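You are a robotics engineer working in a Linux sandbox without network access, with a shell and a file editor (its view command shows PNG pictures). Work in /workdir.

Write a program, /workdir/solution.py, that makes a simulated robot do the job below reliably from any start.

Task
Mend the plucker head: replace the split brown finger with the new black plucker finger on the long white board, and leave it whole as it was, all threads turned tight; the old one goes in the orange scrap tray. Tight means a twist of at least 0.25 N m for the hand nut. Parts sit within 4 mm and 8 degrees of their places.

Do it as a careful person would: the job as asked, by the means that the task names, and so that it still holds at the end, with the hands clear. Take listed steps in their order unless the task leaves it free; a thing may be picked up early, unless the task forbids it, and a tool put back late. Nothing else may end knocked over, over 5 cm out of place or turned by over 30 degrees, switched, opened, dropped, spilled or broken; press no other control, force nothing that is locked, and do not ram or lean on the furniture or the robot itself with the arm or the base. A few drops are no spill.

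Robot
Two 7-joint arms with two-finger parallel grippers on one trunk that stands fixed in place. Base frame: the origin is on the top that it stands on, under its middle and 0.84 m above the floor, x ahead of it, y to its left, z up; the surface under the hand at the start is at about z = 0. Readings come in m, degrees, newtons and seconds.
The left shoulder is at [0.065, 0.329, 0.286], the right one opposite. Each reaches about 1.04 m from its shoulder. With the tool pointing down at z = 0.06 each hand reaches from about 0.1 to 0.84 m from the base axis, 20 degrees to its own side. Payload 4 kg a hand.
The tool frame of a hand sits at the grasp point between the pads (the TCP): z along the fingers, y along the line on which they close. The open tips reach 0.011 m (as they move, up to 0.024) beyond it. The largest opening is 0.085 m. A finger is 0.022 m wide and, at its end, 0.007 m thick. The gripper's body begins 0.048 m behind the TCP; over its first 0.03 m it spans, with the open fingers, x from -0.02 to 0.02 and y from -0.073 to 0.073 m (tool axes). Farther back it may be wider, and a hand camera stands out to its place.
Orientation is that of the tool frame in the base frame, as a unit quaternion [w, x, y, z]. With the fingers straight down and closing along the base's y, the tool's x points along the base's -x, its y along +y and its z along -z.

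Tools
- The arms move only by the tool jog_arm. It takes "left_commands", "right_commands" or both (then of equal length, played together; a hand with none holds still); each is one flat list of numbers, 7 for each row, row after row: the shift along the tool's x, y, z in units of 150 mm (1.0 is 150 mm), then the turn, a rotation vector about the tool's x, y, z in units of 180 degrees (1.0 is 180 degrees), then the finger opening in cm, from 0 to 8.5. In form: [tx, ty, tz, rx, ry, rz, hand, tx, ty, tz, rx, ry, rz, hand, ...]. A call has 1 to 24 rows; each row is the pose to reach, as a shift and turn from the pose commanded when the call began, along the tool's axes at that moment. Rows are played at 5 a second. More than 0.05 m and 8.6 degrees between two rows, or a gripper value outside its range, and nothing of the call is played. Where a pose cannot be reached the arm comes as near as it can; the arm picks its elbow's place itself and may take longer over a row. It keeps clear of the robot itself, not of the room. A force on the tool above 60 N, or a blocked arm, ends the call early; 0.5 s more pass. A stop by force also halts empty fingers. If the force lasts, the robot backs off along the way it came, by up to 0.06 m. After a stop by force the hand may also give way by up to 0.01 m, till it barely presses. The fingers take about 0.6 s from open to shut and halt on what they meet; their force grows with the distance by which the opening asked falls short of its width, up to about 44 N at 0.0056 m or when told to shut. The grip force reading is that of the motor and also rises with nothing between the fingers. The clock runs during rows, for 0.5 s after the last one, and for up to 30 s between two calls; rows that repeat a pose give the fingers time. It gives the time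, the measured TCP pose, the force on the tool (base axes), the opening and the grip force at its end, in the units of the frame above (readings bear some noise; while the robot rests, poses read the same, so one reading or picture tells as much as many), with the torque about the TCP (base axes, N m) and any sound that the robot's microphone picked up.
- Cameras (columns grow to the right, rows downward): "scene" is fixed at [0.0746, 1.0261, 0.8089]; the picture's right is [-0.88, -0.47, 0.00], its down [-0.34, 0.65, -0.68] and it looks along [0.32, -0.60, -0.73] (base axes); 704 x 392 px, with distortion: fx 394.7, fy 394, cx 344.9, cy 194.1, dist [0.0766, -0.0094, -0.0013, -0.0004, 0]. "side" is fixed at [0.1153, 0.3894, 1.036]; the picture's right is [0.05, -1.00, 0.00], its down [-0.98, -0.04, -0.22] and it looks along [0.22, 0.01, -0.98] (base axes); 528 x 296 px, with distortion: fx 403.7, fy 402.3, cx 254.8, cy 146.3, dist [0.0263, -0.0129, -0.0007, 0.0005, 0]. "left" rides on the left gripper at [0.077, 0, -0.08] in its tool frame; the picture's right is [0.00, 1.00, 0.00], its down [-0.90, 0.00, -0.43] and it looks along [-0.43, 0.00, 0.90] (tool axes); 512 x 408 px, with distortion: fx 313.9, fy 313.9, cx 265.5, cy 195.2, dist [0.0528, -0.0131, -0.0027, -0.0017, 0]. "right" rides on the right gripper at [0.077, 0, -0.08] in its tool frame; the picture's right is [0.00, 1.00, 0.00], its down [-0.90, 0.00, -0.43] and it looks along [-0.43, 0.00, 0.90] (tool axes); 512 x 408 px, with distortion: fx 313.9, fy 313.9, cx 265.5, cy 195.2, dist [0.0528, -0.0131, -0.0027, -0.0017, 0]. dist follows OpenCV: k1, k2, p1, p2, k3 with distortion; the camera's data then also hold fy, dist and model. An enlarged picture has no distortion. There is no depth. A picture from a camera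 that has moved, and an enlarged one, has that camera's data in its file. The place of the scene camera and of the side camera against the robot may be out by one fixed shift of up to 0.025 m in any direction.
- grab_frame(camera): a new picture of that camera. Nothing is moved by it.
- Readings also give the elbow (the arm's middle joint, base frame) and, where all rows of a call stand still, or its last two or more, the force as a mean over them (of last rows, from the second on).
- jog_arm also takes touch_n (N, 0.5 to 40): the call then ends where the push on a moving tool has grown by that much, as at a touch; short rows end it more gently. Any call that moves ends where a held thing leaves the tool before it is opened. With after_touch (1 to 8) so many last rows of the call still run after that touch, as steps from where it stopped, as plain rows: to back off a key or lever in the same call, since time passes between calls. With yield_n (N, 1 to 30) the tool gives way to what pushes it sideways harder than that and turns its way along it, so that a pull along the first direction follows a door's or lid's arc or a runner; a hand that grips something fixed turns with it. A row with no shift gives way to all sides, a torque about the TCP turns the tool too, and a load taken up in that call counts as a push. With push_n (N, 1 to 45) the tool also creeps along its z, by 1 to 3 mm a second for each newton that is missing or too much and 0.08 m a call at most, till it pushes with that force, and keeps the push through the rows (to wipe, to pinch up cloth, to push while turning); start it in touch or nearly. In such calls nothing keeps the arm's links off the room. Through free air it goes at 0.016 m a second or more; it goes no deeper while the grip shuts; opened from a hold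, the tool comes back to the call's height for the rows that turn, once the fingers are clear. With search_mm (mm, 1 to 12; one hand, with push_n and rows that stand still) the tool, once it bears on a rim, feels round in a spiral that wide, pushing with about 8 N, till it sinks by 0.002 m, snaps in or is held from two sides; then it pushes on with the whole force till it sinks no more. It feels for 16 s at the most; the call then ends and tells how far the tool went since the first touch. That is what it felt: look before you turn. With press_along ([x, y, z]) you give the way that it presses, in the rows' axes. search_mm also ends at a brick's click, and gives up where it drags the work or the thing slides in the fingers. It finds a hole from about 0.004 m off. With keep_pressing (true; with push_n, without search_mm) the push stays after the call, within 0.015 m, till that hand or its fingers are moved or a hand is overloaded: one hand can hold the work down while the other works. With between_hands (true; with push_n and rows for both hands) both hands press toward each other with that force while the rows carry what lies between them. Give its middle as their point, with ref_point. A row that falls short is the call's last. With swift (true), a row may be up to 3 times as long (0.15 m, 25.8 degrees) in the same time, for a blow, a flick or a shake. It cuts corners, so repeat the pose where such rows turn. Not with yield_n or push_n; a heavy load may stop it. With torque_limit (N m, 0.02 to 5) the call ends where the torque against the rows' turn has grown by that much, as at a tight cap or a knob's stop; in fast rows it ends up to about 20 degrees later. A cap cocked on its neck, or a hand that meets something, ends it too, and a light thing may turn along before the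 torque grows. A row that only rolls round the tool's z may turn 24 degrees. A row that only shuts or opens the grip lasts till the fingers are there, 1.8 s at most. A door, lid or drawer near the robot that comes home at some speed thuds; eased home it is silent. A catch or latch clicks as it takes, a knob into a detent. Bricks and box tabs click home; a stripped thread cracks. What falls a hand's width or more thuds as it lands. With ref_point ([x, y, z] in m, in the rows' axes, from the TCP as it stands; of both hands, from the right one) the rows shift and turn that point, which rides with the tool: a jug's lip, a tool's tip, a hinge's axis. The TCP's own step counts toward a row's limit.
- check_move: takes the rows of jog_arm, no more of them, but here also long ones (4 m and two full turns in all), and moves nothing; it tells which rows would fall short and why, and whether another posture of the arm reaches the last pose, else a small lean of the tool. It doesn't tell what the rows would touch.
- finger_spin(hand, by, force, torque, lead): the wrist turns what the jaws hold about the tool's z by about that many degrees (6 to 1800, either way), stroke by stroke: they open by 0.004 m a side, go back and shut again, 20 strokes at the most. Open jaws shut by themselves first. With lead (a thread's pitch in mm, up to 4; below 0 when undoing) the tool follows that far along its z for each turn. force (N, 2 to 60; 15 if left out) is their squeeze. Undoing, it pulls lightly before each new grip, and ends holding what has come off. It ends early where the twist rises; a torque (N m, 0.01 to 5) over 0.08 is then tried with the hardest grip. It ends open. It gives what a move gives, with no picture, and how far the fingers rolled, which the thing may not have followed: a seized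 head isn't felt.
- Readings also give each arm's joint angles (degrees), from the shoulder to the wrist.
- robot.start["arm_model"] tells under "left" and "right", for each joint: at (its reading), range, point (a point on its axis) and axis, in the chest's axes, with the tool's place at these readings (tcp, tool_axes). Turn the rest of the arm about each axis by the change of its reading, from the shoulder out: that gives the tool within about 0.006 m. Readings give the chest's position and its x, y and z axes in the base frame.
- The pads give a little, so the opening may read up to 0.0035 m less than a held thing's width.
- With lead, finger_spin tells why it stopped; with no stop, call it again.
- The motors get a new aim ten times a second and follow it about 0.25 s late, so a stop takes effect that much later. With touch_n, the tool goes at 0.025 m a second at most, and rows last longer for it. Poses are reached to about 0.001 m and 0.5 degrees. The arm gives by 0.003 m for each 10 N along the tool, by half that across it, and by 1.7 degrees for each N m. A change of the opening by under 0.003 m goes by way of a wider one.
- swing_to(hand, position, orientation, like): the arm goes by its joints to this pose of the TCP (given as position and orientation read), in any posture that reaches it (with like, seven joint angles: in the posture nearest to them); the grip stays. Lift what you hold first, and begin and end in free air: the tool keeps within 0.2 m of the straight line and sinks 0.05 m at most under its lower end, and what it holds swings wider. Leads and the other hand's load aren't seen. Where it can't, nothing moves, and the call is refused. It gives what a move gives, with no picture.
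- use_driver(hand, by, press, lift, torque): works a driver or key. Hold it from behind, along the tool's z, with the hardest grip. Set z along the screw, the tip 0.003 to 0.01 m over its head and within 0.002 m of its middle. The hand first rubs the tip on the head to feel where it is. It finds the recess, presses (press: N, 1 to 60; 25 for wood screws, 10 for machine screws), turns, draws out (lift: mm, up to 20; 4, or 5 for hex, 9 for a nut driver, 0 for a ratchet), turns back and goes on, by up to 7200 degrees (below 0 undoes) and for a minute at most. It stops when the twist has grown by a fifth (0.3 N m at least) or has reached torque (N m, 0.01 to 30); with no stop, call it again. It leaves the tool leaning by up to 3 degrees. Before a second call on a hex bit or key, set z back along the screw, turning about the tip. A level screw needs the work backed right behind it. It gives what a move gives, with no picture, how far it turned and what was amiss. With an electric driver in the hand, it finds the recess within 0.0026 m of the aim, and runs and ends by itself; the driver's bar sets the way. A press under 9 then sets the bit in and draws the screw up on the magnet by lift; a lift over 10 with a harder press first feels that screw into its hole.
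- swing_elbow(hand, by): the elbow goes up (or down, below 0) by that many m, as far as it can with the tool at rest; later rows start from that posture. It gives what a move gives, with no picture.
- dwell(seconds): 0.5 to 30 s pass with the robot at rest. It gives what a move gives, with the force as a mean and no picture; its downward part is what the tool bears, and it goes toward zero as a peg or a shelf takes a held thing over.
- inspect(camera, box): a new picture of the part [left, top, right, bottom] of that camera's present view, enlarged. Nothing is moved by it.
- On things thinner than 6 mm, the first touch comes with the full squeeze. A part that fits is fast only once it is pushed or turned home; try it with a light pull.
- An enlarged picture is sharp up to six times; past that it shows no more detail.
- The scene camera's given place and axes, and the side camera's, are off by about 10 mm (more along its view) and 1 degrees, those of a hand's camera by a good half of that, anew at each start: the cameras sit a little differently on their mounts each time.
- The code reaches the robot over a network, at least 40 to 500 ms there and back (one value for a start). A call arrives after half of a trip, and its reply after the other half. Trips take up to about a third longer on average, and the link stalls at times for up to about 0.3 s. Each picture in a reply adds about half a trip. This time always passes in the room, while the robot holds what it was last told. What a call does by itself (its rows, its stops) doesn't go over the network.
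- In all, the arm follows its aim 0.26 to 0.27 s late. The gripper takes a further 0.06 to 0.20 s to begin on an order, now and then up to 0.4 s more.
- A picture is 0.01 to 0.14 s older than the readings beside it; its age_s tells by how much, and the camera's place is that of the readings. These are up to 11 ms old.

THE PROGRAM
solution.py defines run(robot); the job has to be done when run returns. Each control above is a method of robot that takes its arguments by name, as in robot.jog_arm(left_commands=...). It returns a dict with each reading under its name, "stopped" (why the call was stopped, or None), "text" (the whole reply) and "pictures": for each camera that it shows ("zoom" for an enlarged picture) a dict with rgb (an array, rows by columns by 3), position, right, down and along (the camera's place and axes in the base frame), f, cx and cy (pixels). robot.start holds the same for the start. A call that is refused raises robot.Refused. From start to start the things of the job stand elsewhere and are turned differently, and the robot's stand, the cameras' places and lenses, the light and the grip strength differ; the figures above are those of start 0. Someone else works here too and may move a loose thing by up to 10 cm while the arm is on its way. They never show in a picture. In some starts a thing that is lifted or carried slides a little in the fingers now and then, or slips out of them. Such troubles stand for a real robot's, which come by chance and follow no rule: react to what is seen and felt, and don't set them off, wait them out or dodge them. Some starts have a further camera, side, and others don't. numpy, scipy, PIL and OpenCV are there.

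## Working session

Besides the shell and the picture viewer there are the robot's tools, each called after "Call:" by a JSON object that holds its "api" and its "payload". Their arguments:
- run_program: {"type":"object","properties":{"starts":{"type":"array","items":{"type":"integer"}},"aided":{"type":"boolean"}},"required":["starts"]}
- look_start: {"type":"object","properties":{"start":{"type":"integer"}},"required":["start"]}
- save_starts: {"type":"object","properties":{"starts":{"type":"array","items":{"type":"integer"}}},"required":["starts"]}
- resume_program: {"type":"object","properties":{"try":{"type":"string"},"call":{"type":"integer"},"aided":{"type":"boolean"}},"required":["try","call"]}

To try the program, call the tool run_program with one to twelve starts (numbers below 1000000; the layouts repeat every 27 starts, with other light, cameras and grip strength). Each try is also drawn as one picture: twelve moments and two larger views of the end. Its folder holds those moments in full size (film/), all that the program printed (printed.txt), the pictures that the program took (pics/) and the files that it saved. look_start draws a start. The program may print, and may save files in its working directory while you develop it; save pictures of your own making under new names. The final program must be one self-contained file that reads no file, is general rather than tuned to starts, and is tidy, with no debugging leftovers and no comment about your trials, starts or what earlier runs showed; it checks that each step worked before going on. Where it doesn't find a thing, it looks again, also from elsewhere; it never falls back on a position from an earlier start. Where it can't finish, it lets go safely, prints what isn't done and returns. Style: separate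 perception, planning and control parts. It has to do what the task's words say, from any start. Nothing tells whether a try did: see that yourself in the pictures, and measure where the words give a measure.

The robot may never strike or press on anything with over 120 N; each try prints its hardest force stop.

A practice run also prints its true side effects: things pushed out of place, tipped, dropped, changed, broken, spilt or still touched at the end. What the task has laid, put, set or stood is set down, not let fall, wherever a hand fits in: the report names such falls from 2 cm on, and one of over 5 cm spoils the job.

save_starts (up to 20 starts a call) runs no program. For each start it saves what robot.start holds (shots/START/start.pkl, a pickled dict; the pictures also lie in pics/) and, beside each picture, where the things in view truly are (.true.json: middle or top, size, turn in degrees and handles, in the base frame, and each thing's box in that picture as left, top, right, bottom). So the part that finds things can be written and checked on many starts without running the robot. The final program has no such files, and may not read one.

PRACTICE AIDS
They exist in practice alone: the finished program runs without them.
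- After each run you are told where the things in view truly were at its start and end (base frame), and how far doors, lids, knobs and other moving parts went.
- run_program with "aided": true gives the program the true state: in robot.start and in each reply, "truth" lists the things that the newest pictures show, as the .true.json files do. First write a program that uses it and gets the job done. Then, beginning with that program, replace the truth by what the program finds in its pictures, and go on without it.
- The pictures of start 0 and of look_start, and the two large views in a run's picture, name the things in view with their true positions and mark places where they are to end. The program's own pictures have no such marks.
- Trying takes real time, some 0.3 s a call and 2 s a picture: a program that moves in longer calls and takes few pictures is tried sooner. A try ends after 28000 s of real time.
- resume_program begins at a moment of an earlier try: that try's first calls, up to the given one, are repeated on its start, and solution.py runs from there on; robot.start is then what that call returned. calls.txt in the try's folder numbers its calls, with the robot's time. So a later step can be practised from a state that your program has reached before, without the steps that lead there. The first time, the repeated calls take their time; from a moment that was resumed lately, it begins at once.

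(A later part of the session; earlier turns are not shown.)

```bash
cd /workdir && cat src/c_plan.py
```

```text
# ======================================================================================
# Planning: what to do next, where to hold a part, and ways that the arm can go
# ======================================================================================

JAW_GAP = 0.011             # how much wider than a part the jaws open
WIDE_OPEN = 0.085
READY_JOINTS = np.array([0.0, -12, 0, 130, 0, 40, 0])
SHELF_HEIGHT = 0.44
LID_THICKNESS = 0.009       # allowed for whatever may lie on the tray's rim
SPINS = range(0, 360, 15)
ASIDE, IN_PLACE = "aside", "in its place"


def next_step(bench):
    """The part to move next and where it goes, or None when the job is done."""
    swapped = bench.in_tray(OLD) and bench.fitted(NEW)
    if bench.plate_astray:
        return (NUT if bench.fitted(NUT, above=0.03) else PLATE), ASIDE
    if swapped and bench.fitted(PLATE):
        return None if bench.fitted(NUT) and bench.tight else (NUT, IN_PLACE)
    if bench.fitted(NUT) and bench.parts[NEW].tilt > 8:
        return NEW, ASIDE    # stand it up while there is still room on the board
    if bench.lies_on(NUT, HUB) or bench.lies_on(NUT, PLATE):
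        return NUT, ASIDE
    if swapped or bench.fitted(PLATE):
        return PLATE, (IN_PLACE if swapped else ASIDE)
    return (NEW if bench.in_tray(OLD) else OLD), IN_PLACE


def free_spins(part):
    """Turns about its own axis that make no difference to a part. The plate goes back as it was."""
    return (0,) if part is PLATE else SPINS


def shelf_front(y):
    """Shelves overhang the back of the counter, deeper on the left."""
    return np.interp(y, [0.40, 0.46], [0.430, 0.398])


def shelf_gap(points):
    return np.hypot((shelf_front(points[:, 1]) - points[:, 0]).clip(0), (SHELF_HEIGHT - points[:, 2]).clip(0)).min()


def wrist_limit(y):
    """How far ahead the wrist may come."""
    return shelf_front(y) - 0.053


def rise_needed(points, obstacles, beside, above):
    """How far the points must go up to pass upright cylinders (x, y, radius, top) with these margins."""
    near = np.linalg.norm(points[:, None, :2] - obstacles[:, :2], axis=-1) < obstacles[:, 2] + beside
    return max((np.where(near, obstacles[:, 3], -1) + above - points[:, 2:]).max(), 0)


def spread_out(places, merits, distance):
    """The best of the places that are more than this distance apart, the best first."""
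    chosen = []
    for place in places[np.argsort(-merits)]:
        if all(level_distance(place, other) > distance for other in chosen):
            chosen.append(place)
    return chosen


@dataclass
class Posture:
    stance: np.ndarray
    joints: np.ndarray

    @property
    def cramped(self):
        """Whether the wrist is so straight or so twisted that it may flip over as the tool moves on."""
        return self.joints[5] < 10 or abs(self.joints[4]) > 100


@dataclass
class Way:
    ready: Posture      # the posture to swing into first, or None
    waypoints: list     # through free air
    end: Posture


class Body:
    """Points on the hand and on what it holds, in the tool frame. A held part is given room to slide."""

    def __init__(self, width, part=None, grip=None):
        self.points = np.vstack([hand_points(width)] + ([grip.apply(part.points)] if part else []))
        self.headroom = 0.035 if part else 0.018


class ArmModel:
    """An arm's kinematics, to foresee how its joints will follow the tool."""

    def __init__(self, start, side):
        model = start["arm_model"][side]
        chest = pose_from(start["chest position"], start["chest axes"])
        self.rest, self.range = np.array(model["at"]), np.array(model["range"])
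        self.points, self.axes = chest.apply(model["point"]), np.array(model["axis"]) @ chest.R.T
        self.tool = chest @ pose_from(model["tcp"], model["tool_axes"])
        self.shoulder, self.hand_length = self.points[1], np.linalg.norm(self.tool.p - self.points[5])

    def forward(self, joints):
        """The tool's pose, and a point on and the direction of each joint's axis."""
        link, points, axes = Pose(), [], []
        for point, axis, angle in zip(self.points, self.axes, joints - self.rest):
            points.append(link.apply(point))
            axes.append(link.R @ axis)
            turn = rotation(axis * angle)
            link = link @ Pose(point - turn @ point, turn)
        return link @ self.tool, np.array(points), np.array(axes)

    def wrist(self, tool):
        return tool.p - self.hand_length * tool.axis

    def outwards(self, place):
        return bearing(place - self.shoulder)

    def stance(self, tool):
        """The tool's stance with the wrist as little wound up as it can be."""
        return stance_of(tool, self.outwards(self.wrist(tool)))

    def ready(self, facing=0.0):
        """The arm unwound, its elbow up and its hand well above the bench."""
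        joints = READY_JOINTS - facing * np.eye(7)[0]
        return Posture(self.stance(self.forward(joints)[0]), joints)

    def reaches(self, tool):
        wrist = self.wrist(tool)
        return (tool.tilt > 123 and 0.253 < np.linalg.norm(wrist - self.shoulder) < 0.7
                and wrist[0] <= wrist_limit(wrist[1]))

    def near_shelf(self, tool, elbow):
        wrist = self.wrist(tool)
        return (wrist[0] > wrist_limit(wrist[1]) + 0.006
                or shelf_gap(np.linspace(elbow, wrist, 4)[:2]) < 0.078
                or shelf_gap(np.linspace(wrist, tool.p, 7)[:4]) < 0.047
                or shelf_gap(tool.apply(CAMERA_BOX)) < 0.012)

    def can_swing(self, joints, goal):
        """Whether turning all joints evenly to the goal takes the hand on a flat, high arc, off the shelves."""
        links = [self.forward(between) for between in np.linspace(joints, goal, 15)]
        arc = np.array([tool.p for tool, _, _ in links])
        chord = np.linspace(arc[0], arc[-1], len(arc))
        return (np.linalg.norm(arc - chord, axis=1).max() < 0.17
                and arc[:, 2].min() > max(chord[:, 2].min() - 0.035, 0.18)
                and not any(self.near_shelf(tool, points[3]) for tool, points, _ in links[1:]))

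    def swings(self, joints, goal):
        """Joint angles to swing through to the goal, by way of a posture in between if need be, or None."""
        if self.can_swing(joints, goal):
            return [goal]
        detours = product((0, -20, 20, -40, 40), (0, -10, 10, -20), [0], (0, 8, -12), [0], [0], [0])
        for via in (joints + goal) / 2 + sorted(detours, key=np.linalg.norm):
            if (np.abs(via) < self.range[:, 1]).all() and self.can_swing(joints, via) and self.can_swing(via, goal):
                return [via, goal]
        return None

    def follow(self, posture, waypoints):
        """The posture after going through the waypoints, or None if a joint or the shelf forbids it."""
        stance, joints = posture.stance, posture.joints
        limits = np.maximum(self.range[:, 1] - 3, np.abs(joints) + 4)
        for waypoint in waypoints:
            for stance in blend(stance, waypoint, 0.015, 5):
                goal, before = pose_of(stance), joints
                for _ in range(2):
                    tool, points, axes = self.forward(joints)
                    slopes = np.hstack([np.cross(axes, tool.p - points), axes])
                    error = np.r_[goal.p - tool.p, cv2.Rodrigues(goal.R @ tool.R.T)[0].ravel()]
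                    joints = joints + np.degrees(slopes @ np.linalg.solve(slopes.T @ slopes + 1e-4 * np.eye(6), error))
                strained = (np.abs(joints) > limits).any() or np.abs(joints - before).max() > 20
                if strained or self.near_shelf(goal, points[3]):
                    return None
        return Posture(stance, joints)


class Planner:
    """Chooses holds, places and ways from what is known of the bench."""

    def __init__(self, arm, bench):
        self.arm, self.bench = arm, bench
        self.missed = []    # tool poses at which a grasp has failed

    def obstacles(self, floor, but=()):
        """Upright cylinders (x, y, radius, top) round the floor, the arm's column and the known things."""
        rows = [[0, 0, 10, floor], [*self.arm.shoulder[:2], 0.06, 0.2]]
        for shape, pose in self.bench.things(but):
            for piece in map(pose.apply, shape.pieces):
                middle = piece.mean(0)[:2]
                rows.append([*middle, np.linalg.norm(piece[:, :2] - middle, axis=1).max(), piece[:, 2].max()])
        if self.bench.tray:
            rows += [[x, y, 0.005, self.bench.level + TRAY_RIM + LID_THICKNESS] for x, y in self.bench.tray.edge[::3]]
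        return np.array(rows)

    def clear(self, stances, body, but=()):
        """The stances, each raised till the body is well clear of everything."""
        obstacles = self.obstacles(self.bench.level + 0.006, but)
        return [raised(stance, rise_needed(pose_of(stance).apply(body.points), obstacles, 0.018, body.headroom))
                for stance in stances]

    def routes(self, start, goal, body, but=()):
        """Lists of waypoints through free air to the clear stance over the goal, the lowest first."""
        start, goal = self.clear([start, goal], body, but)
        line = blend(start, goal, 0.015, 6)
        heights = np.array(self.clear(line, body, but))[:, 2]
        if np.allclose(heights, line[:, 2]):
            yield [start, goal]
        for height in max(start[2], *heights) + np.array([0, 0.04, 0.09]):
            yield [start, raised(start, height - start[2]), raised(goal, height - goal[2]), goal]

    def way(self, posture, stances, body, but=(), down=False):
        """A way to above the first of the stances that the arm can get to, or come down into.

        If this posture is cramped or there is no way from it, the way begins with a swing into a ready one.
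        """
        stances = list(islice(stances, 8))
        for swing, goal in product([True] if posture.cramped else [False, True], stances):
            ready = self.arm.ready(self.arm.outwards(self.arm.wrist(pose_of(goal)))) if swing else None
            start = ready or posture
            for waypoints in self.routes(start.stance, goal, body, but):
                end = self.arm.follow(start, waypoints + [goal] * down)
                if end:
                    return Way(ready, waypoints, end)
        return None

    def viewpoints(self, mount, target, distance, turn, leans, aside=0.0):
        """Stances from which the camera sees the target, turned by so much from looking straight outwards."""
        for lean in leans:
            axes = tool_rotation(self.arm.outwards(target) + turn, lean)
            tool = Pose(target - axes @ mount.apply(distance * np.array([aside, -0.1, 1])), axes)
            wrist = self.arm.wrist(tool)
            tool.p[0] -= np.clip(wrist[0] + 0.004 - wrist_limit(wrist[1]), 0, 0.2 * distance)
            if self.arm.reaches(tool):
                yield self.arm.stance(tool)

    def holds(self, part, pose, grip, spins, slack=0.0):
        """Stances in which the hand can hold the part in this pose with this grip, the best first.

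        With slack, the jaws may meet the ground by so much before the part does.
        """
        tools = [pose.spun(spin) @ grip.inverse() for spin in spins]
        tools = [tool for tool in tools if abs(tool.R[2, 1]) < 0.3 and self.arm.reaches(tool)]
        if not tools:
            return []
        floor = min(self.bench.level, max(part.lowest(pose), self.bench.level - BOARD_THICKNESS)) - slack
        obstacles, hand = self.obstacles(floor, but=[part]), hand_points(part.width + JAW_GAP)
        choices = []
        for tool in tools:
            stance, points = self.arm.stance(tool), tool.apply(hand)
            tightness = sum(rise_needed(points, obstacles, beside, 0.001) > 0 for beside in (0.002, 0.005, 0.009))
            wound = abs(stance[5] - self.arm.outwards(self.arm.wrist(tool)))
            if tightness < 3 and wound < 165:
                cost = tightness + wound / 90 + 6 * abs(tool.R[2, 1]) + 25 * self.bench.overhang(points)
                choices.append((cost, stance))
        return [stance for _, stance in sorted(choices, key=lambda pair: pair[0])]

    def placing(self, posture, part, grip, goals, slack=0.0):
        """A way to hold the gripped part in the first of the goals that can be reached."""
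        stances = (stance for goal in goals for stance in self.holds(part, goal, grip, free_spins(part), slack)[:4])
        return self.way(posture, stances, Body(part.width, part, grip), but=[part], down=True)

    def grasping(self, posture, part, goals, slant):
        """A way to grasp the part so that it can then be brought to one of the goals."""
        pose = self.bench.parts[part]
        for grip in part.grips(slant):
            stances = [stance for stance in self.holds(part, pose, grip, SPINS)
                       if not any(alike(stance, other, 0.008, 35) for other in self.missed)]
            if stances and any(self.holds(part, goal, grip, SPINS) for goal in goals):
                way = self.way(posture, stances, Body(part.width + JAW_GAP), down=True)
                if way and self.placing(way.end, part, pose_of(way.end.stance).inverse() @ pose, goals):
                    return way
        return None

    def free_places(self, part):
        """Places on the board near the head, with the distance from each to a known thing and to anything at all."""
        rows = self.bench.room[np.linalg.norm(self.bench.room[:, :2] - self.bench.hub.p[:2], axis=1) < 0.3]
        known = self.obstacles(0, but=[part])[1:]
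        apart = (np.linalg.norm(rows[:, None, :2] - known[:, :2], axis=-1) - known[:, 2]).min(1)
        return np.c_[rows[:, :2], np.full(len(rows), self.bench.level)], apart, np.minimum(rows[:, 2], apart)

    def spots(self, part):
        """Free places to stand a part on, the best first. The roomiest is kept for the plate."""
        places, apart, room = self.free_places(part)
        reach = np.linalg.norm((places - self.arm.shoulder)[:, :2], axis=1)
        usable = (reach > 0.25) & (places[:, 0] < wrist_limit(places[:, 1]) - 0.01)
        if part is PLATE:
            usable &= (apart > part.radius + 0.006) & (room > 0.7 * part.radius)
        else:
            if self.bench.lies_on(PLATE, HUB):
                kept = places[np.argmax(room * usable)]
                room = np.minimum(room, np.linalg.norm(places - kept, axis=1) - PLATE.radius)
            usable &= room > 0.03
        merit = room.clip(0, part.radius + 0.04) - 0.1 * np.linalg.norm(places - self.bench.hub.p, axis=1)
        return spread_out(places[usable], merit[usable], 0.04)[:8]

    def in_the_way(self):
        """A loose part that takes up the room that the plate needs, if there is one."""
        roomiest = self.bench.room[np.argmax(self.bench.room[:, 2])]
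        near = (part for part, pose in self.bench.loose.items() if level_distance(pose.p, roomiest) < 0.14)
        return None if self.spots(PLATE) else next(near, None)

    def places(self, part):
        """Poses in which the part is where the job wants it. The split finger goes in as flat as it can."""
        if part is not OLD:
            return [self.bench.seat(part)]
        floor = np.r_[self.bench.tray.middle, self.bench.level + TRAY_FLOOR]
        tilts = (OLD.lying, 55, 40) if self.bench.tray.depth(floor) > 0.045 else ()
        return [OLD.resting(floor, attitude(tilt, self.arm.outwards(floor) + 180 + way))
                for tilt, way in [*product(tilts, (0, -30, 30, -60, 60, 180, 120, -120)), (0, 0)]]

    def upright_rests(self, part):
        return [part.resting(spot, attitude(0, self.bench.hub.spin)) for spot in self.spots(part)]

    def lying_rests(self, part):
        """Poses on its side on the bare board, the roomiest first."""
        if part is PLATE:
            return []
        places, _, room = self.free_places(part)
        poses = [part.resting(spot, attitude(part.lying, way)) for way in range(0, 360, 30)
                 for spot in spread_out(places[room > 0.022], room[room > 0.022], 0.028)]
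        gaps = room[cKDTree(places).query([pose.apply(part.points) for pose in poses])[1]].min(1) if poses else []
        return [poses[k] for k in np.argsort(gaps)[::-1] if gaps[k] > 0.008]

    def handy_rests(self, part):
        """Those lying rests from which the part can be taken up again and stood upright."""
        grips = [grip for grip in part.grips(55) if grip.tilt < 128]

        def handy(pose):
            if self.bench.overhang(pose.apply([0.09 * UP])):
                return False
            stances = (stance for grip in grips for stance in self.holds(part, pose, grip, (0, 180)))
            return self.way(self.arm.ready(), islice(stances, 2), Body(part.width + JAW_GAP), but=[part], down=True)

        return list(islice(filter(handy, self.lying_rests(part)), 30))
```

```bash
cd /workdir && cat src/d_arm.py src/a_base.py
```

```text
# ======================================================================================
# Control: moving the arm, and the things it does by feel
# ======================================================================================

MOST_ROWS = 24
TIGHTENING_TORQUE = 0.45    # N m; the job asks for at least 0.25


class Arm:
    """One arm, moved in stances of the base frame."""

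    def __init__(self, robot, side):
        self.robot, self.side, self.reading = robot, side, robot.start
        self.model = ArmModel(robot.start, side)
        self.opening = min(self.width, WIDE_OPEN)
        self.load = None    # the part that should be in the jaws

    def _read(self, name):
        return np.array(self.reading[f"{self.side}_{name}"])

    @property
    def width(self):
        return float(self._read("gripper_width"))

    @property
    def tool(self):
        w, x, y, z = self._read("orientation")
        return Pose(self._read("position"), Rotation.from_quat([x, y, z, w]).as_matrix())

    @property
    def joints(self):
        return self._read("joint angles")

    @property
    def stance(self):
        joints, outwards = self.joints, bearing(self.model.wrist(self.tool) - self.model.shoulder)
        return stance_of(self.tool, outwards - joints[6] - joints[4] * np.cos(np.radians(joints[5])))

    @property
    def posture(self):
        return Posture(self.stance, self.joints)

    def picture(self):
        return self.robot.grab_frame(camera=self.side)["pictures"][self.side]["rgb"]

    def _call(self, tool, **arguments):
        """Use one of the robot's tools; returns why it stopped early, if it did."""
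        try:
            self.reading = getattr(self.robot, tool)(**arguments)
        except self.robot.Refused as refusal:
            raise Refusal(f"{tool} was refused: {refusal}") from refusal
        stopped = self.reading["stopped"] or ""
        if self.load and (self.width < 0.5 * self.load.width or "left the tool" in stopped):
            part, self.load = self.load, None
            raise Setback(f"the {part.name} slipped out of the jaws")
        return stopped

    def _play(self, stances, **options):
        here, rows = self.tool.inverse(), []
        for stance in stances:
            row = here @ pose_of(stance)
            rows += [*row.p / 0.15, *rotation_vector(row.R) / 180, 100 * self.opening]
        return self._call("jog_arm", **{f"{self.side}_commands": [float(number) for number in rows]}, **options)

    def move(self, goal, step=0.035, **limits):
        """Go straight to the stance. With a limit on force or torque, returns whether that ended the move."""
        stances = blend(self.stance, goal, step)
        for first in range(0, len(stances), MOST_ROWS):
            stopped = self._play(stances[first:first + MOST_ROWS], **limits)
            if stopped and limits and "blocked" not in stopped:
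                return True
            if stopped:
                raise Setback(stopped)
        return False

    def make_sure_of(self, goal, within):
        if np.linalg.norm(goal[:3] - self.tool.p) > within:
            raise Setback("the arm fell short")

    def settle(self, goal):
        """Take out the small error that a move leaves."""
        for _ in range(3):
            if np.linalg.norm(goal[:3] - self.tool.p) > 0.0008:
                self.move(self.stance + 0.85 * (goal - self.stance))
        self.make_sure_of(goal, 0.003)

    def line_up(self, goal):
        """Settle straight above the stance."""
        self.settle(raised(goal, self.tool.p[2] - goal[2]))

    def feel(self, height, force):
        """Go slowly up or down to the height; returns whether something was met on the way."""
        return self.move(raised(self.stance, height - self.tool.p[2]), step=0.004, touch_n=force)

    def grip(self, opening):
        self.opening = opening
        self._play([self.stance])

    def let_go(self):
        self.load = None
        self.grip(min(self.width + JAW_GAP, WIDE_OPEN))

    def swing(self, goal):
        """Turn the joints evenly to the goal, in hops so short that the arm takes no way of its own."""
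        hops = int(np.ceil(np.abs(goal - self.joints).max() / (35 if self.load else 55)))
        for joints in np.linspace(self.joints, goal, hops + 1)[1:]:
            tool = self.model.forward(joints)[0]
            x, y, z, w = Rotation.from_matrix(tool.R).as_quat().tolist()
            stopped = self._call("swing_to", hand=self.side, position=tool.p.tolist(), orientation=[w, x, y, z],
                                 like=joints.tolist())
            if stopped:
                raise Setback(stopped)

    def _downwards(self):
        return (self.tool.R.T @ -UP).tolist()

    def feel_for_hole(self):
        """Press the held part down and circle with it till it sinks in."""
        self._play([self.stance] * 2, push_n=8, search_mm=4, press_along=self._downwards())

    def held_fast(self):
        """Whether what the jaws hold resists a light pull."""
        return self.move(raised(self.stance, 0.006), step=0.0015, touch_n=7)

    def _spin(self, by, **options):
        """Turn the nut along its thread, stroke by stroke; the jaws are open afterwards unless it came off."""
        self.load = None
        stopped = self._call("finger_spin", hand=self.side, by=by, lead=float(np.sign(by)) * 1000 * THREAD_PITCH,
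                             force=25, **options)
        self.opening = 0.0 if "still held" in stopped else self.width
        return stopped

    def unscrew(self, seat_height):
        """Undo the nut between the shut jaws till it comes away. seat_height is the TCP's when it is tight."""
        for _ in range(7):
            if not self.held_fast():
                return
            loose = self.tool.p[2] > seat_height + 0.003
            self._spin(-1800, **({"torque": 0.3} if loose else {}))
            self.grip(0)
            self.load = NUT
        self.let_go()
        raise Setback("the nut does not come off")

    def start_thread(self):
        """Turn the held nut on the stud's end, pressing lightly, till its thread has caught."""
        for _ in range(3):
            start = self.stance
            for _ in range(2):
                self._play(blend(self.stance, self.stance - [0, 0, 0, 0, 0, 90], 1), push_n=5, torque_limit=0.3)
            if self.held_fast():
                return
            self.feel(start[2] - 0.002, 3)
            self.let_go()
            self.move(start)
            self.grip(0)
            self.load = NUT
        raise Setback("the nut's thread does not catch")

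    def tighten(self):
        """Run the nut down till the twist has risen to the tightening torque."""
        for _ in range(7):
            if "rose to the torque" in self._spin(1800, torque=TIGHTENING_TORQUE):
                return
        raise Setback("the nut does not come tight")
"""Mend the plucker head: swap its split brown finger for the new black one.

The left arm does the work and sees with its hand camera. The program looks over the bench,
picks the next step from what it sees, does it and looks again, so that a part that slipped
or was moved is simply found anew. Sections: geometry, perception, planning, control, job.
Lengths are in metres and angles in degrees unless a name says otherwise.
"""
from dataclasses import dataclass, field
from itertools import islice, product, takewhile

import cv2
import numpy as np
from scipy.ndimage import binary_fill_holes, map_coordinates
from scipy.optimize import least_squares
from scipy.spatial import cKDTree
from scipy.spatial.transform import Rotation


class Setback(Exception):
    """A step went wrong in a way that looking again may put right."""


class Refusal(Setback):
    """The robot would not carry out a call, and nothing has moved."""


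# ======================================================================================
# Geometry: poses, the shapes of the parts and of the hand, and what is known of the bench
# ======================================================================================

UP = np.array([0.0, 0.0, 1.0])
FINGERS_DOWN = np.diag([1.0, -1.0, -1.0])


def rotation(vector):
    """Matrix of a rotation vector."""
    return cv2.Rodrigues(np.radians(np.asarray(vector, float)))[0]


def rotation_vector(matrix):
    return Rotation.from_matrix(matrix).as_rotvec(degrees=True)


def attitude(tilt, towards):
    """Rotation that tips the z axis towards a bearing and keeps the y axis level."""
    return rotation(towards * UP) @ rotation([0, tilt, 0])


def heading(angle):
    """Level unit vector at this bearing."""
    return np.array([np.cos(np.radians(angle)), np.sin(np.radians(angle)), 0.0])


def bearing(vector):
    return np.degrees(np.arctan2(vector[1], vector[0]))


def wrap(angle, period=360.0):
    return (angle + period / 2) % period - period / 2


def level_distance(a, b):
    return np.hypot(a[0] - b[0], a[1] - b[1])


@dataclass
class Pose:
    """A place and a rotation. A part's own z is its axis, pointing to its top."""
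    p: np.ndarray = field(default_factory=lambda: np.zeros(3))
    R: np.ndarray = field(default_factory=lambda: np.eye(3))

    def __matmul__(self, other):
        return Pose(self.apply(other.p), self.R @ other.R)

    def apply(self, points):
        return np.asarray(points) @ self.R.T + self.p

    def inverse(self):
        return Pose(-self.R.T @ self.p, self.R.T)

    def nudged(self, change):
        """Shifted by change[:3] and turned about its own place by change[3:]."""
        return Pose(self.p + change[:3], rotation(change[3:]) @ self.R)

    def spun(self, angle):
        """Turned about its own axis."""
        return Pose(self.p, self.R @ rotation(angle * UP))

    @property
    def axis(self):
        return self.R[:, 2]

    @property
    def tilt(self):
        return np.degrees(np.arccos(np.clip(self.R[2, 2], -1, 1)))

    @property
    def spin(self):
        return bearing(self.R[:, 0])


def pose_from(place, axes):
    """The pose given by a place and its three axes, which may be rounded."""
    return Pose(np.array(place), Rotation.from_matrix(np.transpose(axes)).as_matrix())


def tool_rotation(yaw, lean):
    """The tool pointing down with its camera towards yaw, its tips leaning that same way."""
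    return attitude(-lean, yaw) @ FINGERS_DOWN


def stance_of(tool, near):
    """A tool pose as six numbers that blend well: place, lean as a level rotation vector, yaw.

    The yaw is counted through full turns, as the wrist does, and taken nearest to `near`.
    """
    lean = (180 - tool.tilt) * heading(bearing(tool.axis) - 90)
    yaw = bearing(rotation(-lean) @ tool.R[:, 0])
    return np.r_[tool.p, lean[:2], near + wrap(yaw - near)]


def pose_of(stance):
    return Pose(stance[:3], rotation([*stance[3:5], 0]) @ rotation(stance[5] * UP) @ FINGERS_DOWN)


def raised(stance, height):
    return stance + [0, 0, height, 0, 0, 0]


def alike(stance, other, distance, angle):
    return np.abs((stance - other) / np.repeat([distance, angle], 3)).max() < 1


def blend(start, goal, step, turn=7.0):
    """Stances on the straight way to the goal, no more than a step and a turn apart."""
    change = goal - start
    count = int(np.ceil(max(np.linalg.norm(change[:3]) / step, np.linalg.norm(change[3:]) / turn, 1)))
    return np.linspace(start, goal, count + 1)[1:]


def circle(radius, z, centre=(0, 0), count=24):
    angle = np.linspace(0, 2 * np.pi, count, endpoint=False)
    return np.c_[centre[0] + radius * np.cos(angle), centre[1] + radius * np.sin(angle), np.full(count, z)]


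@dataclass(eq=False)
class Shape:
    """Something turned: convex sections (z0, r0, z1, r1) along its axis, perhaps with holes."""
    name: str
    colour: str
    sections: list
    holes: list = ()
    copies: list = ((0, 0),)

    def __post_init__(self):
        self.pieces = [np.vstack([circle(r, z, centre, 64 if r > 0.05 else 24) for z, r in ((z0, r0), (z1, r1))])
                       for centre in self.copies for z0, r0, z1, r1 in self.sections]
        self.points = np.vstack([*self.pieces, *self.holes])
        self.radius = np.linalg.norm(self.points[:, :2], axis=1).max()

    def lowest(self, pose):
        return pose.apply(self.points)[:, 2].min()

    def resting(self, place, turn):
        """The pose with this rotation that just touches the level surface at the place."""
        return Pose(place - UP * self.lowest(Pose(R=turn)), turn)


@dataclass(eq=False)
class Part(Shape):
    """A shape that the hand moves."""
    width: float = 0.0      # between the pads
    pinches: tuple = ()     # where on its axis the pads may aim, best first
    backs: tuple = ()       # how far the TCP may stay behind that point, best first
    slant: int = 0          # the most that the tool may slant against its axis
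    seat: float = 0.0       # height of its middle above the hub's underside when fitted
    entry: float = 0.0      # how far it slides down into that seat
    lying: int = 0          # its tilt when it lies on its side
    attitudes: list = ()    # ways that it may come to rest

    def grips(self, slant=180):
        """Poses of the part in the tool frame: the firm ones first, and of those the most natural."""
        most = min(slant, self.slant)
        angles = sorted(range(-most, most + 1, 5), key=abs)
        for firm, pinch, angle, back in product((True, False), self.pinches, angles, self.backs):
            bite = np.abs(heading(angle)) @ [PAD_WIDTH / 2, tip_reach(self.width) - back, 0]    # past the axis
            fits = pinch >= 0 or abs(angle) >= 75    # its foot can only be taken from the side
            if fits and bite > 0.0015 and (bite > 0.0045) == firm:
                turn = tool_rotation(0, angle)
                yield Pose(pinch * UP - back * turn[:, 2], turn).inverse()


SOCKETS = [0.068 * heading(45 * k)[:2] for k in range(8)]
THREAD_PITCH, THREAD_LENGTH = 0.0015, 0.009
TRAY_LENGTH, TRAY_FLOOR, TRAY_RIM = 0.17, 0.004, 0.034
BOARD_THICKNESS = 0.014
PAD_WIDTH = 0.022

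FINGER = dict(sections=[(-0.035, 0.0082, -0.021, 0.0082), (-0.021, 0.0127, -0.015, 0.0127),
                        (-0.015, 0.0095, 0.035, 0.0055)],
              width=0.017, pinches=(0.006, 0.018, 0.028, -0.034, 0.035), backs=(0.014, 0.018, 0.022, 0.025),
              slant=135, seat=0.050, entry=0.014, lying=98,
              attitudes=[np.eye(3)] + [attitude(98, way) for way in range(0, 360, 30)]
              + [attitude(tilt, way) for tilt in (55, 135) for way in range(0, 360, 60)])
NEW = Part("new finger", "black", **FINGER)
OLD = Part("split finger", "brown", **FINGER)
BOSS = Shape("the nut's underside", "brass", [(-0.0145, 0.0095, -0.0075, 0.0095)])
KNOB = Shape("the nut without its boss", "red", [(-0.0075, 0.0205, 0.0075, 0.0205)])
NUT = Part("hand nut", "red", BOSS.sections + KNOB.sections,
           width=0.041, pinches=(0.0,), backs=(0.010, 0.014, 0.018, 0.022),
           slant=135, seat=0.0895, entry=0.018, lying=90,
           attitudes=[np.eye(3), FINGERS_DOWN] + [attitude(90, way) for way in range(0, 360, 30)]
           + [attitude(40, way) for way in range(0, 360, 60)])
PLATE = Part("finger plate", "blue", [(-0.020, 0.092, -0.016, 0.092), (-0.016, 0.017, 0.020, 0.017)],
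             holes=[circle(0.0105, -0.018, socket) for socket in SOCKETS],
             width=0.034, pinches=(0.002,), backs=(0.015,), slant=30, seat=0.055, entry=0.058,
             attitudes=[np.eye(3)] + [attitude(tilt, way) for tilt in (25, 50) for way in range(0, 360, 30)])
DISC = Shape("plate without its holes", PLATE.colour, PLATE.sections)

# The hub's origin is the middle of its underside; its x axis points to the socket to be mended.
HUB = Shape("hub", "steel", [(0.0, 0.095, 0.029, 0.095), (0.029, 0.007, 0.093, 0.007)])
BARE_FINGER = [(0.029, 0.013, 0.035, 0.013), (0.035, 0.0095, 0.085, 0.006)]
COVERED_FINGER = [(0.039, 0.0095, 0.085, 0.006)]


def fingers_in(sockets, covered):
    """What shows of the fingers in these sockets, with or without the plate over them."""
    return Shape("fingers", "finger", COVERED_FINGER if covered else BARE_FINGER, copies=[SOCKETS[k] for k in sockets])


def tip_reach(width):
    """How far the jaws reach beyond the TCP at this opening."""
    return np.interp(width, [0.016, 0.03, 0.04, 0.06, 0.085], [0.024, 0.0233, 0.0223, 0.0187, 0.011])


def jaw_pieces(width):
    """Convex pieces of both jaws in the tool frame, each as the corners of two rectangles."""
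    half, tip, pad = width / 2, tip_reach(width), PAD_WIDTH / 2
    lofts = [((tip, pad, half, half + 0.0075), (tip - 0.038, pad, half, half + 0.0075)),
             ((tip - 0.010, 0.009, half, half + 0.013), (tip - 0.046, 0.014, half + 0.002, half + 0.022)),
             ((tip - 0.040, 0.014, half + 0.002, half + 0.024), (-0.062, 0.020, 0.004, min(0.073, half + 0.056)))]
    return [np.array([(sx * x, side * y, z) for z, x, *ys in loft for y in ys for sx in (-1, 1)])
            for loft in lofts for side in (-1, 1)]


CAMERA_BOX = np.array(list(product((0.05, 0.078, 0.106), (-0.022, 0, 0.022), (-0.07, -0.11))))


def hand_points(width):
    """Points on the outside of the hand in the tool frame: jaws, palm, body, camera and wrist."""
    points = []
    for near, far in (piece.reshape(2, 2, 2, 3) for piece in jaw_pieces(width)):
        corners = np.linspace(near, far, 5)
        points.append(np.linspace(corners[:, :, 0], corners[:, :, 1], 3).reshape(-1, 3))
    points.append(list(product((-0.02, 0, 0.02), np.linspace(-0.03, 0.03, 7), [-0.048])))
    points += [circle(0.042, -0.08), circle(0.048, -0.13), circle(0.06, -0.17, (0.03, 0)), circle(0.05, -0.25)]
    return np.vstack([*points, CAMERA_BOX])


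@dataclass
class Tray:
    """As much of the tray as lies open: rows of x, y and the distance from there to the edge."""
    cells: np.ndarray

    @property
    def middle(self):
        return self.cells[self.cells[:, 2] > 0.95 * self.cells[:, 2].max(), :2].mean(0)

    @property
    def edge(self):
        return self.cells[self.cells[:, 2] < 0.003, :2]

    def depth(self, place):
        """How far inside the opening a place is; negative outside it."""
        return (self.cells[:, 2] - np.linalg.norm(self.cells[:, :2] - place[:2], axis=1)).max()

    def takes_in(self, other):
        """Whether the other is only this same opening, or a part of it."""
        return np.percentile([self.depth(cell) for cell in other.cells[::7]], 5) > -0.008


@dataclass
class Bench:
    """What is known of the things on the bench. A part that is missing from `parts` is not known."""
    hub: Pose = None
    tray: Tray = None
    parts: dict = field(default_factory=dict)
    board: np.ndarray = None    # map of where the board is bare but for the loose parts
    room: np.ndarray = None     # rows of x, y and the distance from there to the edge of that map
    tight: bool = True

    @property
    def level(self):
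        """Height of the board."""
        return self.hub.p[2] if self.hub else BOARD_THICKNESS

    def seat(self, part):
        """The pose of a part when it is fitted."""
        centre = SOCKETS[0] if part in (OLD, NEW) else (0, 0)
        return self.hub @ Pose(np.array([*centre, part.seat]))

    def fitted(self, part, above=0.004):
        """Whether the part sits in its seat, or straight over it by no more than `above`."""
        pose, seat = self.parts.get(part), self.seat(part)
        return (pose is not None and pose.tilt < 8 and level_distance(pose.p, seat.p) < 0.004
                and pose.p[2] - seat.p[2] < above)

    def lies_on(self, part, base):
        """Whether the part is on the hub or the plate, whichever is given."""
        pose, under = self.parts.get(part), self.hub if base is HUB else self.parts.get(base)
        return (pose is not None and under is not None and level_distance(pose.p, under.p) < base.radius
                and pose.p[2] > base.lowest(under))

    @property
    def loose(self):
        """The known parts that are off the head, with their poses."""
        return {part: pose for part, pose in self.parts.items() if not self.lies_on(part, HUB)}

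    def in_tray(self, part):
        pose = self.parts.get(part)
        return pose is not None and self.tray.depth(pose.p) > 0.003 and pose.p[2] < self.level + 0.045

    @property
    def plate_astray(self):
        """Whether the plate is neither in its seat nor flat on the board beside the hub."""
        pose = self.parts[PLATE]
        overlaps = level_distance(pose.p, self.hub.p) < HUB.radius + PLATE.radius - 0.005
        return not self.fitted(PLATE) and (overlaps or pose.tilt > 6)

    def overhang(self, points):
        """How far low points stand out beyond the board, where there may be things that are not known."""
        low, board = points[points[:, 2] < 0.16, :2], self.room[self.room[:, 2] > 0.01, :2]
        return np.maximum(board.min(0) - low, low - board.max(0)).max(initial=0) if len(board) else 0

    def things(self, but=()):
        """Shapes and poses of the known things, with the seven sound fingers as one."""
        known = [(part, pose) for part, pose in self.parts.items() if part not in but]
        if self.hub and HUB not in but:
            known += [(HUB, self.hub), (fingers_in(range(1, 8), self.fitted(PLATE)), self.hub)]
        return known
```

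```bash
cd /workdir && grep -v LOOK runs/032_start342/log.txt | grep -A46 -m1 'move_part split' | cut -c1-220; cat suffix.py
```

```text
 > move_part split finger in its place
  = grasping  split finger [<[340.8 768.3  28.9] t98.0>-123 s57>, <[340.8 768.3  28.9] t98.0>-153 s27>, <[340.8 768.3  28.9] t98.0>-93 s87> ..25] 180 -> [307.2 355.8  84.4   0.   -0.    7.6] (0.6s)
  > grasp split finger [307.2 355.8  84.4   0.   -0.    7.6]
   #217 jog_arm 1  t 547.9 [354.5 389.7 220.7  -0.3  -7.7   0.1] w 0.0285 F [-0.1, -0.3, 0.8] J [ -9   0   5 125  -3  48  16] 
   #218 jog_arm 3  t 549.0 [308.1 357.2 140.4  -0.2  -0.2   7.3] w 0.0285 F [-0.6, 0.4, 0.0] J [ -4   8   3 135  -1  36   0] 
   #219 jog_arm 1  t 549.8 [306.4 356.8 140.5   0.1   0.2   7.9] w 0.0285 F [-0.3, 0.4, 0.1] J [ -4   8   3 135   0  37  -1] 
   #220 jog_arm 1  t 550.6 [308.2 355.7 140.1  -0.2  -0.2   7.3] w 0.0285 F [-0.4, 0.2, 0.5] J [ -4   8   2 135  -1  36   0] 
   #221 jog_arm 1  t 551.4 [306.8 355.8 141.4   0.2  -0.2   7.7] w 0.0285 F [0.7, 0.4, 0.4] J [ -4   8   3 135   0  37  -1] 
   #223 jog_arm 15 {'touch_n': 3} t 555.1 [306.7 354.9  84.1   0.2  -0.1   7.8] w 0.0285 F [-0.2, -0.4, -0.5] J [ -4  18   2 140  -1  22   0] 
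   #224 jog_arm 1  t 555.9 [307.5 355.9  84.3   0.2  -0.2   7.8] w 0.0285 F [-0.5, 0.2, -0.5] J [ -4  18   2 140  -1  22   0] 
   #225 jog_arm 1  t 557.1 [307.4 355.9  84.2   0.2  -0.2   7.8] w 0.0167 F [-0.9, -1.0, -0.1] J [ -4  18   2 140  -1  22   0] 
  > lift 0.0140
   #226 jog_arm 4 {'touch_n': 10} t 559.2 [307.6 356.3  96.6   0.2  -0.2   7.8] w 0.0167 F [0.0, -0.1, -0.8] J [ -4  16   2 139  -1  25   0] 
   #227 jog_arm 2  t 560.2 [307.4 356.9 135.    0.2  -0.1   7.8] w 0.0167 F [0.5, -0.2, -0.3] J [ -4   9   3 136   0  35  -1] 
   = check_grip split finger <[-0.3  0.  19.8] t179.7>-41 s-150> v60 -> <[-0.8  0.3 22.4] t179.7>-41 s-150> (0.1s)
     TRUE [([0.307, 0.357, 0.114], 0, -90.0)] was <[307.1 356.9 115.2] t0.1>4 s158> now <[306.7 356.6 112.6] t0.1>4 s158>
  > set_down [<[340.8 768.3  28.9] t98.0>-123 s57>, <[340.8 768.3  28.9] t98.0>-153 s27>, <[340.8 768.3  28.9] t98.0>-93 s87> ..25]
   > bring [<[340.8 768.3  28.9] t98.0>-123 s57>, <[340.8 768.3  28.9] t98.0>-153 s27>, <[340.8 768.3  28.9] t98.0>-93 s87> ..25]
    #229 jog_arm 2  t 562.0 [307.4 357.5 192.3   0.2  -0.2   7.8] w 0.0167 F [0.3, 0.0, -0.1] J [ -4   1   3 130   0  49  -1] 
    #230 jog_arm 12  t 567.0 [326.7 757.9 191.2  24.7 -48.8  26.8] w 0.0167 F [0.3, -0.5, -0.2] J [ -55   31   37  131 -105   62  146] 
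    #231 jog_arm 3  t 568.2 [325.7 762.4  93.7  25.4 -49.4  27.3] w 0.0167 F [0.2, -0.3, -0.5] J [ -59   49   33  132 -118   74  163] 
    = check_grip split finger <[-0.8  0.3 22.4] t179.7>-41 s-150> v61 -> <[-0.8  0.3 22.4] t179.7>-41 s-150> (0.1s)
      TRUE [([0.341, 0.77, 0.082], 55, -67.0)] was <[341.8 770.4  80.4] t55.3>-153 s162> now <[341.9 770.4  80.4] t55.3>-153 s162>
    > get_ready 
     #233 jog_arm 2  t 570.3 [326.7 762.7 140.3  25.3 -49.2  27.3] w 0.0167 F [0.0, 1.3, -0.3] J [ -58   40   34  132 -113   69  156] 
     #234 jog_arm 3  t 572.2 [325.4 762.9 218.9  25.4 -49.3  27.3] w 0.0167 F [-0.1, 0.0, -0.3] J [ -55   27   38  129 -101   60  141] 
     #235 swing_to   t 574.4 [308.9 696.2 221.7  13.1 -47.3  38.8] w 0.0167 F [0.1, 0.4, 0.0] J [-61  19  31 129 -81  57 113] 
     #236 swing_to   t 576.6 [270.  645.9 221.3   6.5 -39.3  49.4] w 0.0167 F [0.0, -0.2, -0.4] J [-67  11  24 129 -61  52  85] 
     #237 swing_to   t 578.8 [211.6 618.9 219.7   5.9 -28.1  60.9] w 0.0167 F [-0.1, -0.5, -0.3] J [-72   4  18 130 -41  48  57] 
     #238 swing_to   t 581.0 [141.4 618.1 229.2  11.9 -14.8  73.9] w 0.0167 F [0.1, 1.0, 0.3] J [-78  -4  10 130 -20  44  28] 
     #239 swing_to   t 583.2 [ 71.3 636.1 262.3  21.9  -0.4  88.2] w 0.0167 F [-0.7, 0.1, -0.3] J [-84 -12   3 130   2  40  -2] 
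    #240 jog_arm 16  t 587.0 [323.4 770.2 265.   -2.6 -55.4  -2.7] w 0.0167 F [-0.2, 1.0, 0.5] J [-89  31   0 100 -62  69 126] 
    #241 jog_arm 5  t 589.4 [321.1 767.1  94.8  -3.1 -55.4  -3.1] w 0.0167 F [0.6, -0.1, 0.1] J [-91  50  -2 106 -71  58 151] 
    #242 jog_arm 1  t 590.3 [322.8 769.1  94.7  -3.1 -55.4  -3.1] w 0.0167 F [0.0, 0.6, 0.4] J [-91  50  -2 105 -71  58 151] 
   #243 jog_arm 16 {'touch_n': 3} t 593.4 [323.9 770.9  56.1  -3.  -55.2  -3. ] w 0.0167 F [-0.8, -0.3, -0.2] J [-91  55  -3 104 -73  56 155] stopped in row 12 (left hand): the force on the tool changed by as much as was
   > release
    #244 jog_arm 1  t 595.3 [323.4 769.8  56.3  -2.6 -55.3  -2.6] w 0.0271 F [-0.7, -0.1, -0.5] J [-91  55  -3 105 -74  56 156] 
    #245 jog_arm 2  t 596.3 [324.4 769.5 107.2  -2.4 -55.2  -2.5] w 0.0271 F [0.4, 0.5, -0.2] J [-91  48  -3 106 -71  58 149] 
 > take_stock
  > look_over_bench
   > get_ready
    #246 jog_arm 1  t 597.1 [323.  770.2 139.5  -2.4 -55.1  -2.5] w 0.0271 F [0.1, 0.9, 0.2] J [-90  44  -2 106 -69  60 144] 
    #247 jog_arm 3  t 598.4 [324.2 770.  223.3  -2.9 -55.1  -3. ] w 0.0271 F [0.3, -0.6, 0.1] J [-89  35  -1 103 -63  66 132] 
    #248 swing_to   t 601.4 [405.3 562.4 222.9 -17.7 -29.9  -3.1] w 0.0271 F [0.8, -0.5, 0.4] J [-59  19   0 112 -43  57  89] 
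    #249 swing_to   t 604.4 [390.6 419.7 233.3  -9.4 -15.5  -1.4] w 0.0271 F [-0.1, -1.1, 0.9] J [-34   4  -5 121 -21  48  44] 
    #250 swing_to   t 607.4 [366.2 329.1 263.1   0.  -21.7   0.2] w 0.0271 F [0.2, -0.2, -0.6] J [ -1 -12  -1 130   0  40   0] 
   #251 jog_arm 1  t 608.8 [366.4 328.8 263.   -0.1 -22.1   0.1] w 0.0851 F [0.3, 0.7, 0.0] J [ -1 -12  -1 130   0  40   0] 


# ---------------------------------------------------------------- development only
import pickle, time, traceback, functools
np.set_printoptions(suppress=True, precision=1, linewidth=250)
LOG = open('log.txt', 'w'); SHOTS = open('shots.pkl', 'wb'); DEV = dict(n=0, depth=0, truth=None, setbacks=0, calls=0)
NAMES = {'split brown finger': OLD, 'black plucker finger': NEW, 'hand nut': NUT, 'finger plate': PLATE, 'plucker hub': HUB}
def log(*a): print(' ' * DEV['depth'], *a, file=LOG); LOG.flush()
def fmt(x):
    if isinstance(x, Pose): return f'<{x.p*1000} t{x.tilt:.1f}>{bearing(x.axis):.0f} s{x.spin:.0f}>'
    if isinstance(x, Way): return ('READY ' if x.ready else '') + fmt(x.end.stance)
    if isinstance(x, Posture): return ''
    if isinstance(x, Tray): return f'tray {x.middle*1000} {x.depth(x.middle)*1000:.0f}'
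    if isinstance(x, Shape): return x.name
    if isinstance(x, np.ndarray): return str(np.r_[x[:3] * 1000, x[3:]])
    if isinstance(x, (list, tuple)): return '[' + ', '.join(fmt(i) for i in x[:3]) + (f' ..{len(x)}]' if len(x) > 3 else ']')
    if isinstance(x, View): return f'v{x.n}'
    if isinstance(x, float): return f'{x:.4f}'
    return str(x)[:40]
def true(part, near=None):
    c = [t for t in DEV['truth'] or [] if NAMES.get(t['name']) is part and 'centre' in t]
    if part is NEW:
        ring = [np.array([.37, .33]) + 0.068 * heading(22.5 + 45 * k)[:2] for k in range(8) if k != 3]
        c = [t for t in c if min(np.hypot(*(np.array(t['centre'][:2]) - r)) for r in ring) > 0.008 or t['centre'][2] > 0.07]
    return [(t['centre'], t['tilt'], t['yaw']) for t in c]
_call0 = Arm._call
def _call(self, tool, **a):
    DEV['calls'] += 1
    try: return _call0(self, tool, **a)
    finally:
        r = self.reading; k = self.side
        rows = len(a.get(k + '_commands', [])) // 7
        log('#%d' % DEV['calls'], tool, rows or '', {x: y for x, y in a.items() if x in ('touch_n', 'push_n', 'search_mm', 'by', 'torque', 'torque_limit')} or '', 't', r['t'], fmt(self.stance), 'w', self.width, 'F', r[k + '_ft_force'], 'J', self.joints.round().astype(int), (r['stopped'] or '')[:90])
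Arm._call = _call
def picture(self):
    DEV['calls'] += 1
    r = self.robot.grab_frame(camera=self.side); DEV['truth'] = r.get('truth'); DEV['pic'] = r['pictures'][self.side]
    return DEV['pic']['rgb']
Arm.picture = picture
_look0 = Job.look
def look(self):
    v = _look0(self); v.n = DEV['n']; DEV['n'] += 1; b = self.bench; pr = lambda p: p and (p.p, p.R)
    pickle.dump(dict(n=v.n, pic=DEV['pic'], p=v.tool.p, R=v.tool.R, w=self.arm.width, truth=DEV['truth'], mount=pr(self.camera.mount), hub=pr(b.hub), tray=b.tray and b.tray.cells,
                     parts={k.name: pr(p) for k, p in b.parts.items()}, load=self.arm.load and self.arm.load.name, grip=pr(self.grip)), SHOTS); SHOTS.flush()
    log('#%d' % DEV['calls'], 'LOOK', v.n); return v
Job.look = look
def traced(owner, name, after=None):
    f = getattr(owner, name) if owner else globals()[name]
    @functools.wraps(f)
    def g(*a, **k):
        args = [x for x in a if not isinstance(x, (Job, Arm, Planner, Bench, Camera))]
        if owner in (Job, Arm): log('>', name, *map(fmt, args))
        DEV['depth'] += 1; t = time.time()
        try: out = f(*a, **k)
        except Setback as e:
            log('SETBACK', e); raise
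        finally: DEV['depth'] -= 1
        if owner not in (Job, Arm): log('=', name, *map(fmt, args), '->', fmt(out), f'({time.time() - t:.1f}s)')
        if after: after(out, *a)
        return out
    setattr(owner, name, g) if owner else globals().__setitem__(name, g)
def fit_log(out, part, views, bench, *a, **k):
    log('  TRUE', true(part), 'match', [round(match(part, p, [Sight(v, part.colour, bench.things(but=[part])) for v in views]), 2) for p in out])
def grip_log(out, part, grip, view, bench): log('  TRUE', true(part), 'was', fmt(view.tool @ grip), 'now', out and fmt(view.tool @ out))
for n in 'get_ready look_over_bench find_head check_head locate grasp lift bring release set_down insert move_part recover take_stock'.split(): traced(Job, n)
for n in 'unscrew start_thread tighten feel_for_hole'.split(): traced(Arm, n)
for n in 'find_whole_head calibrate find_tray odd_sockets'.split(): traced(None, n)
traced(None, 'find_hub', lambda *a: log('  TRUE', true(HUB)))
traced(None, 'find_part', fit_log); traced(None, 'check_grip', grip_log)
traced(Planner, 'grasping')
_recover0 = Job.recover
class Enough(Exception): pass
def recover(self):
    DEV['setbacks'] += 1
    if DEV['setbacks'] > DEV_SETBACKS: raise Enough
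    _recover0(self)
Job.recover = recover
DEV_SETBACKS = 8
_run0 = run
def run(robot):
    try: _run0(robot)
    except Enough: print('ENOUGH')
    except Exception:
        log(traceback.format_exc()); print(traceback.format_exc()[-500:])
```

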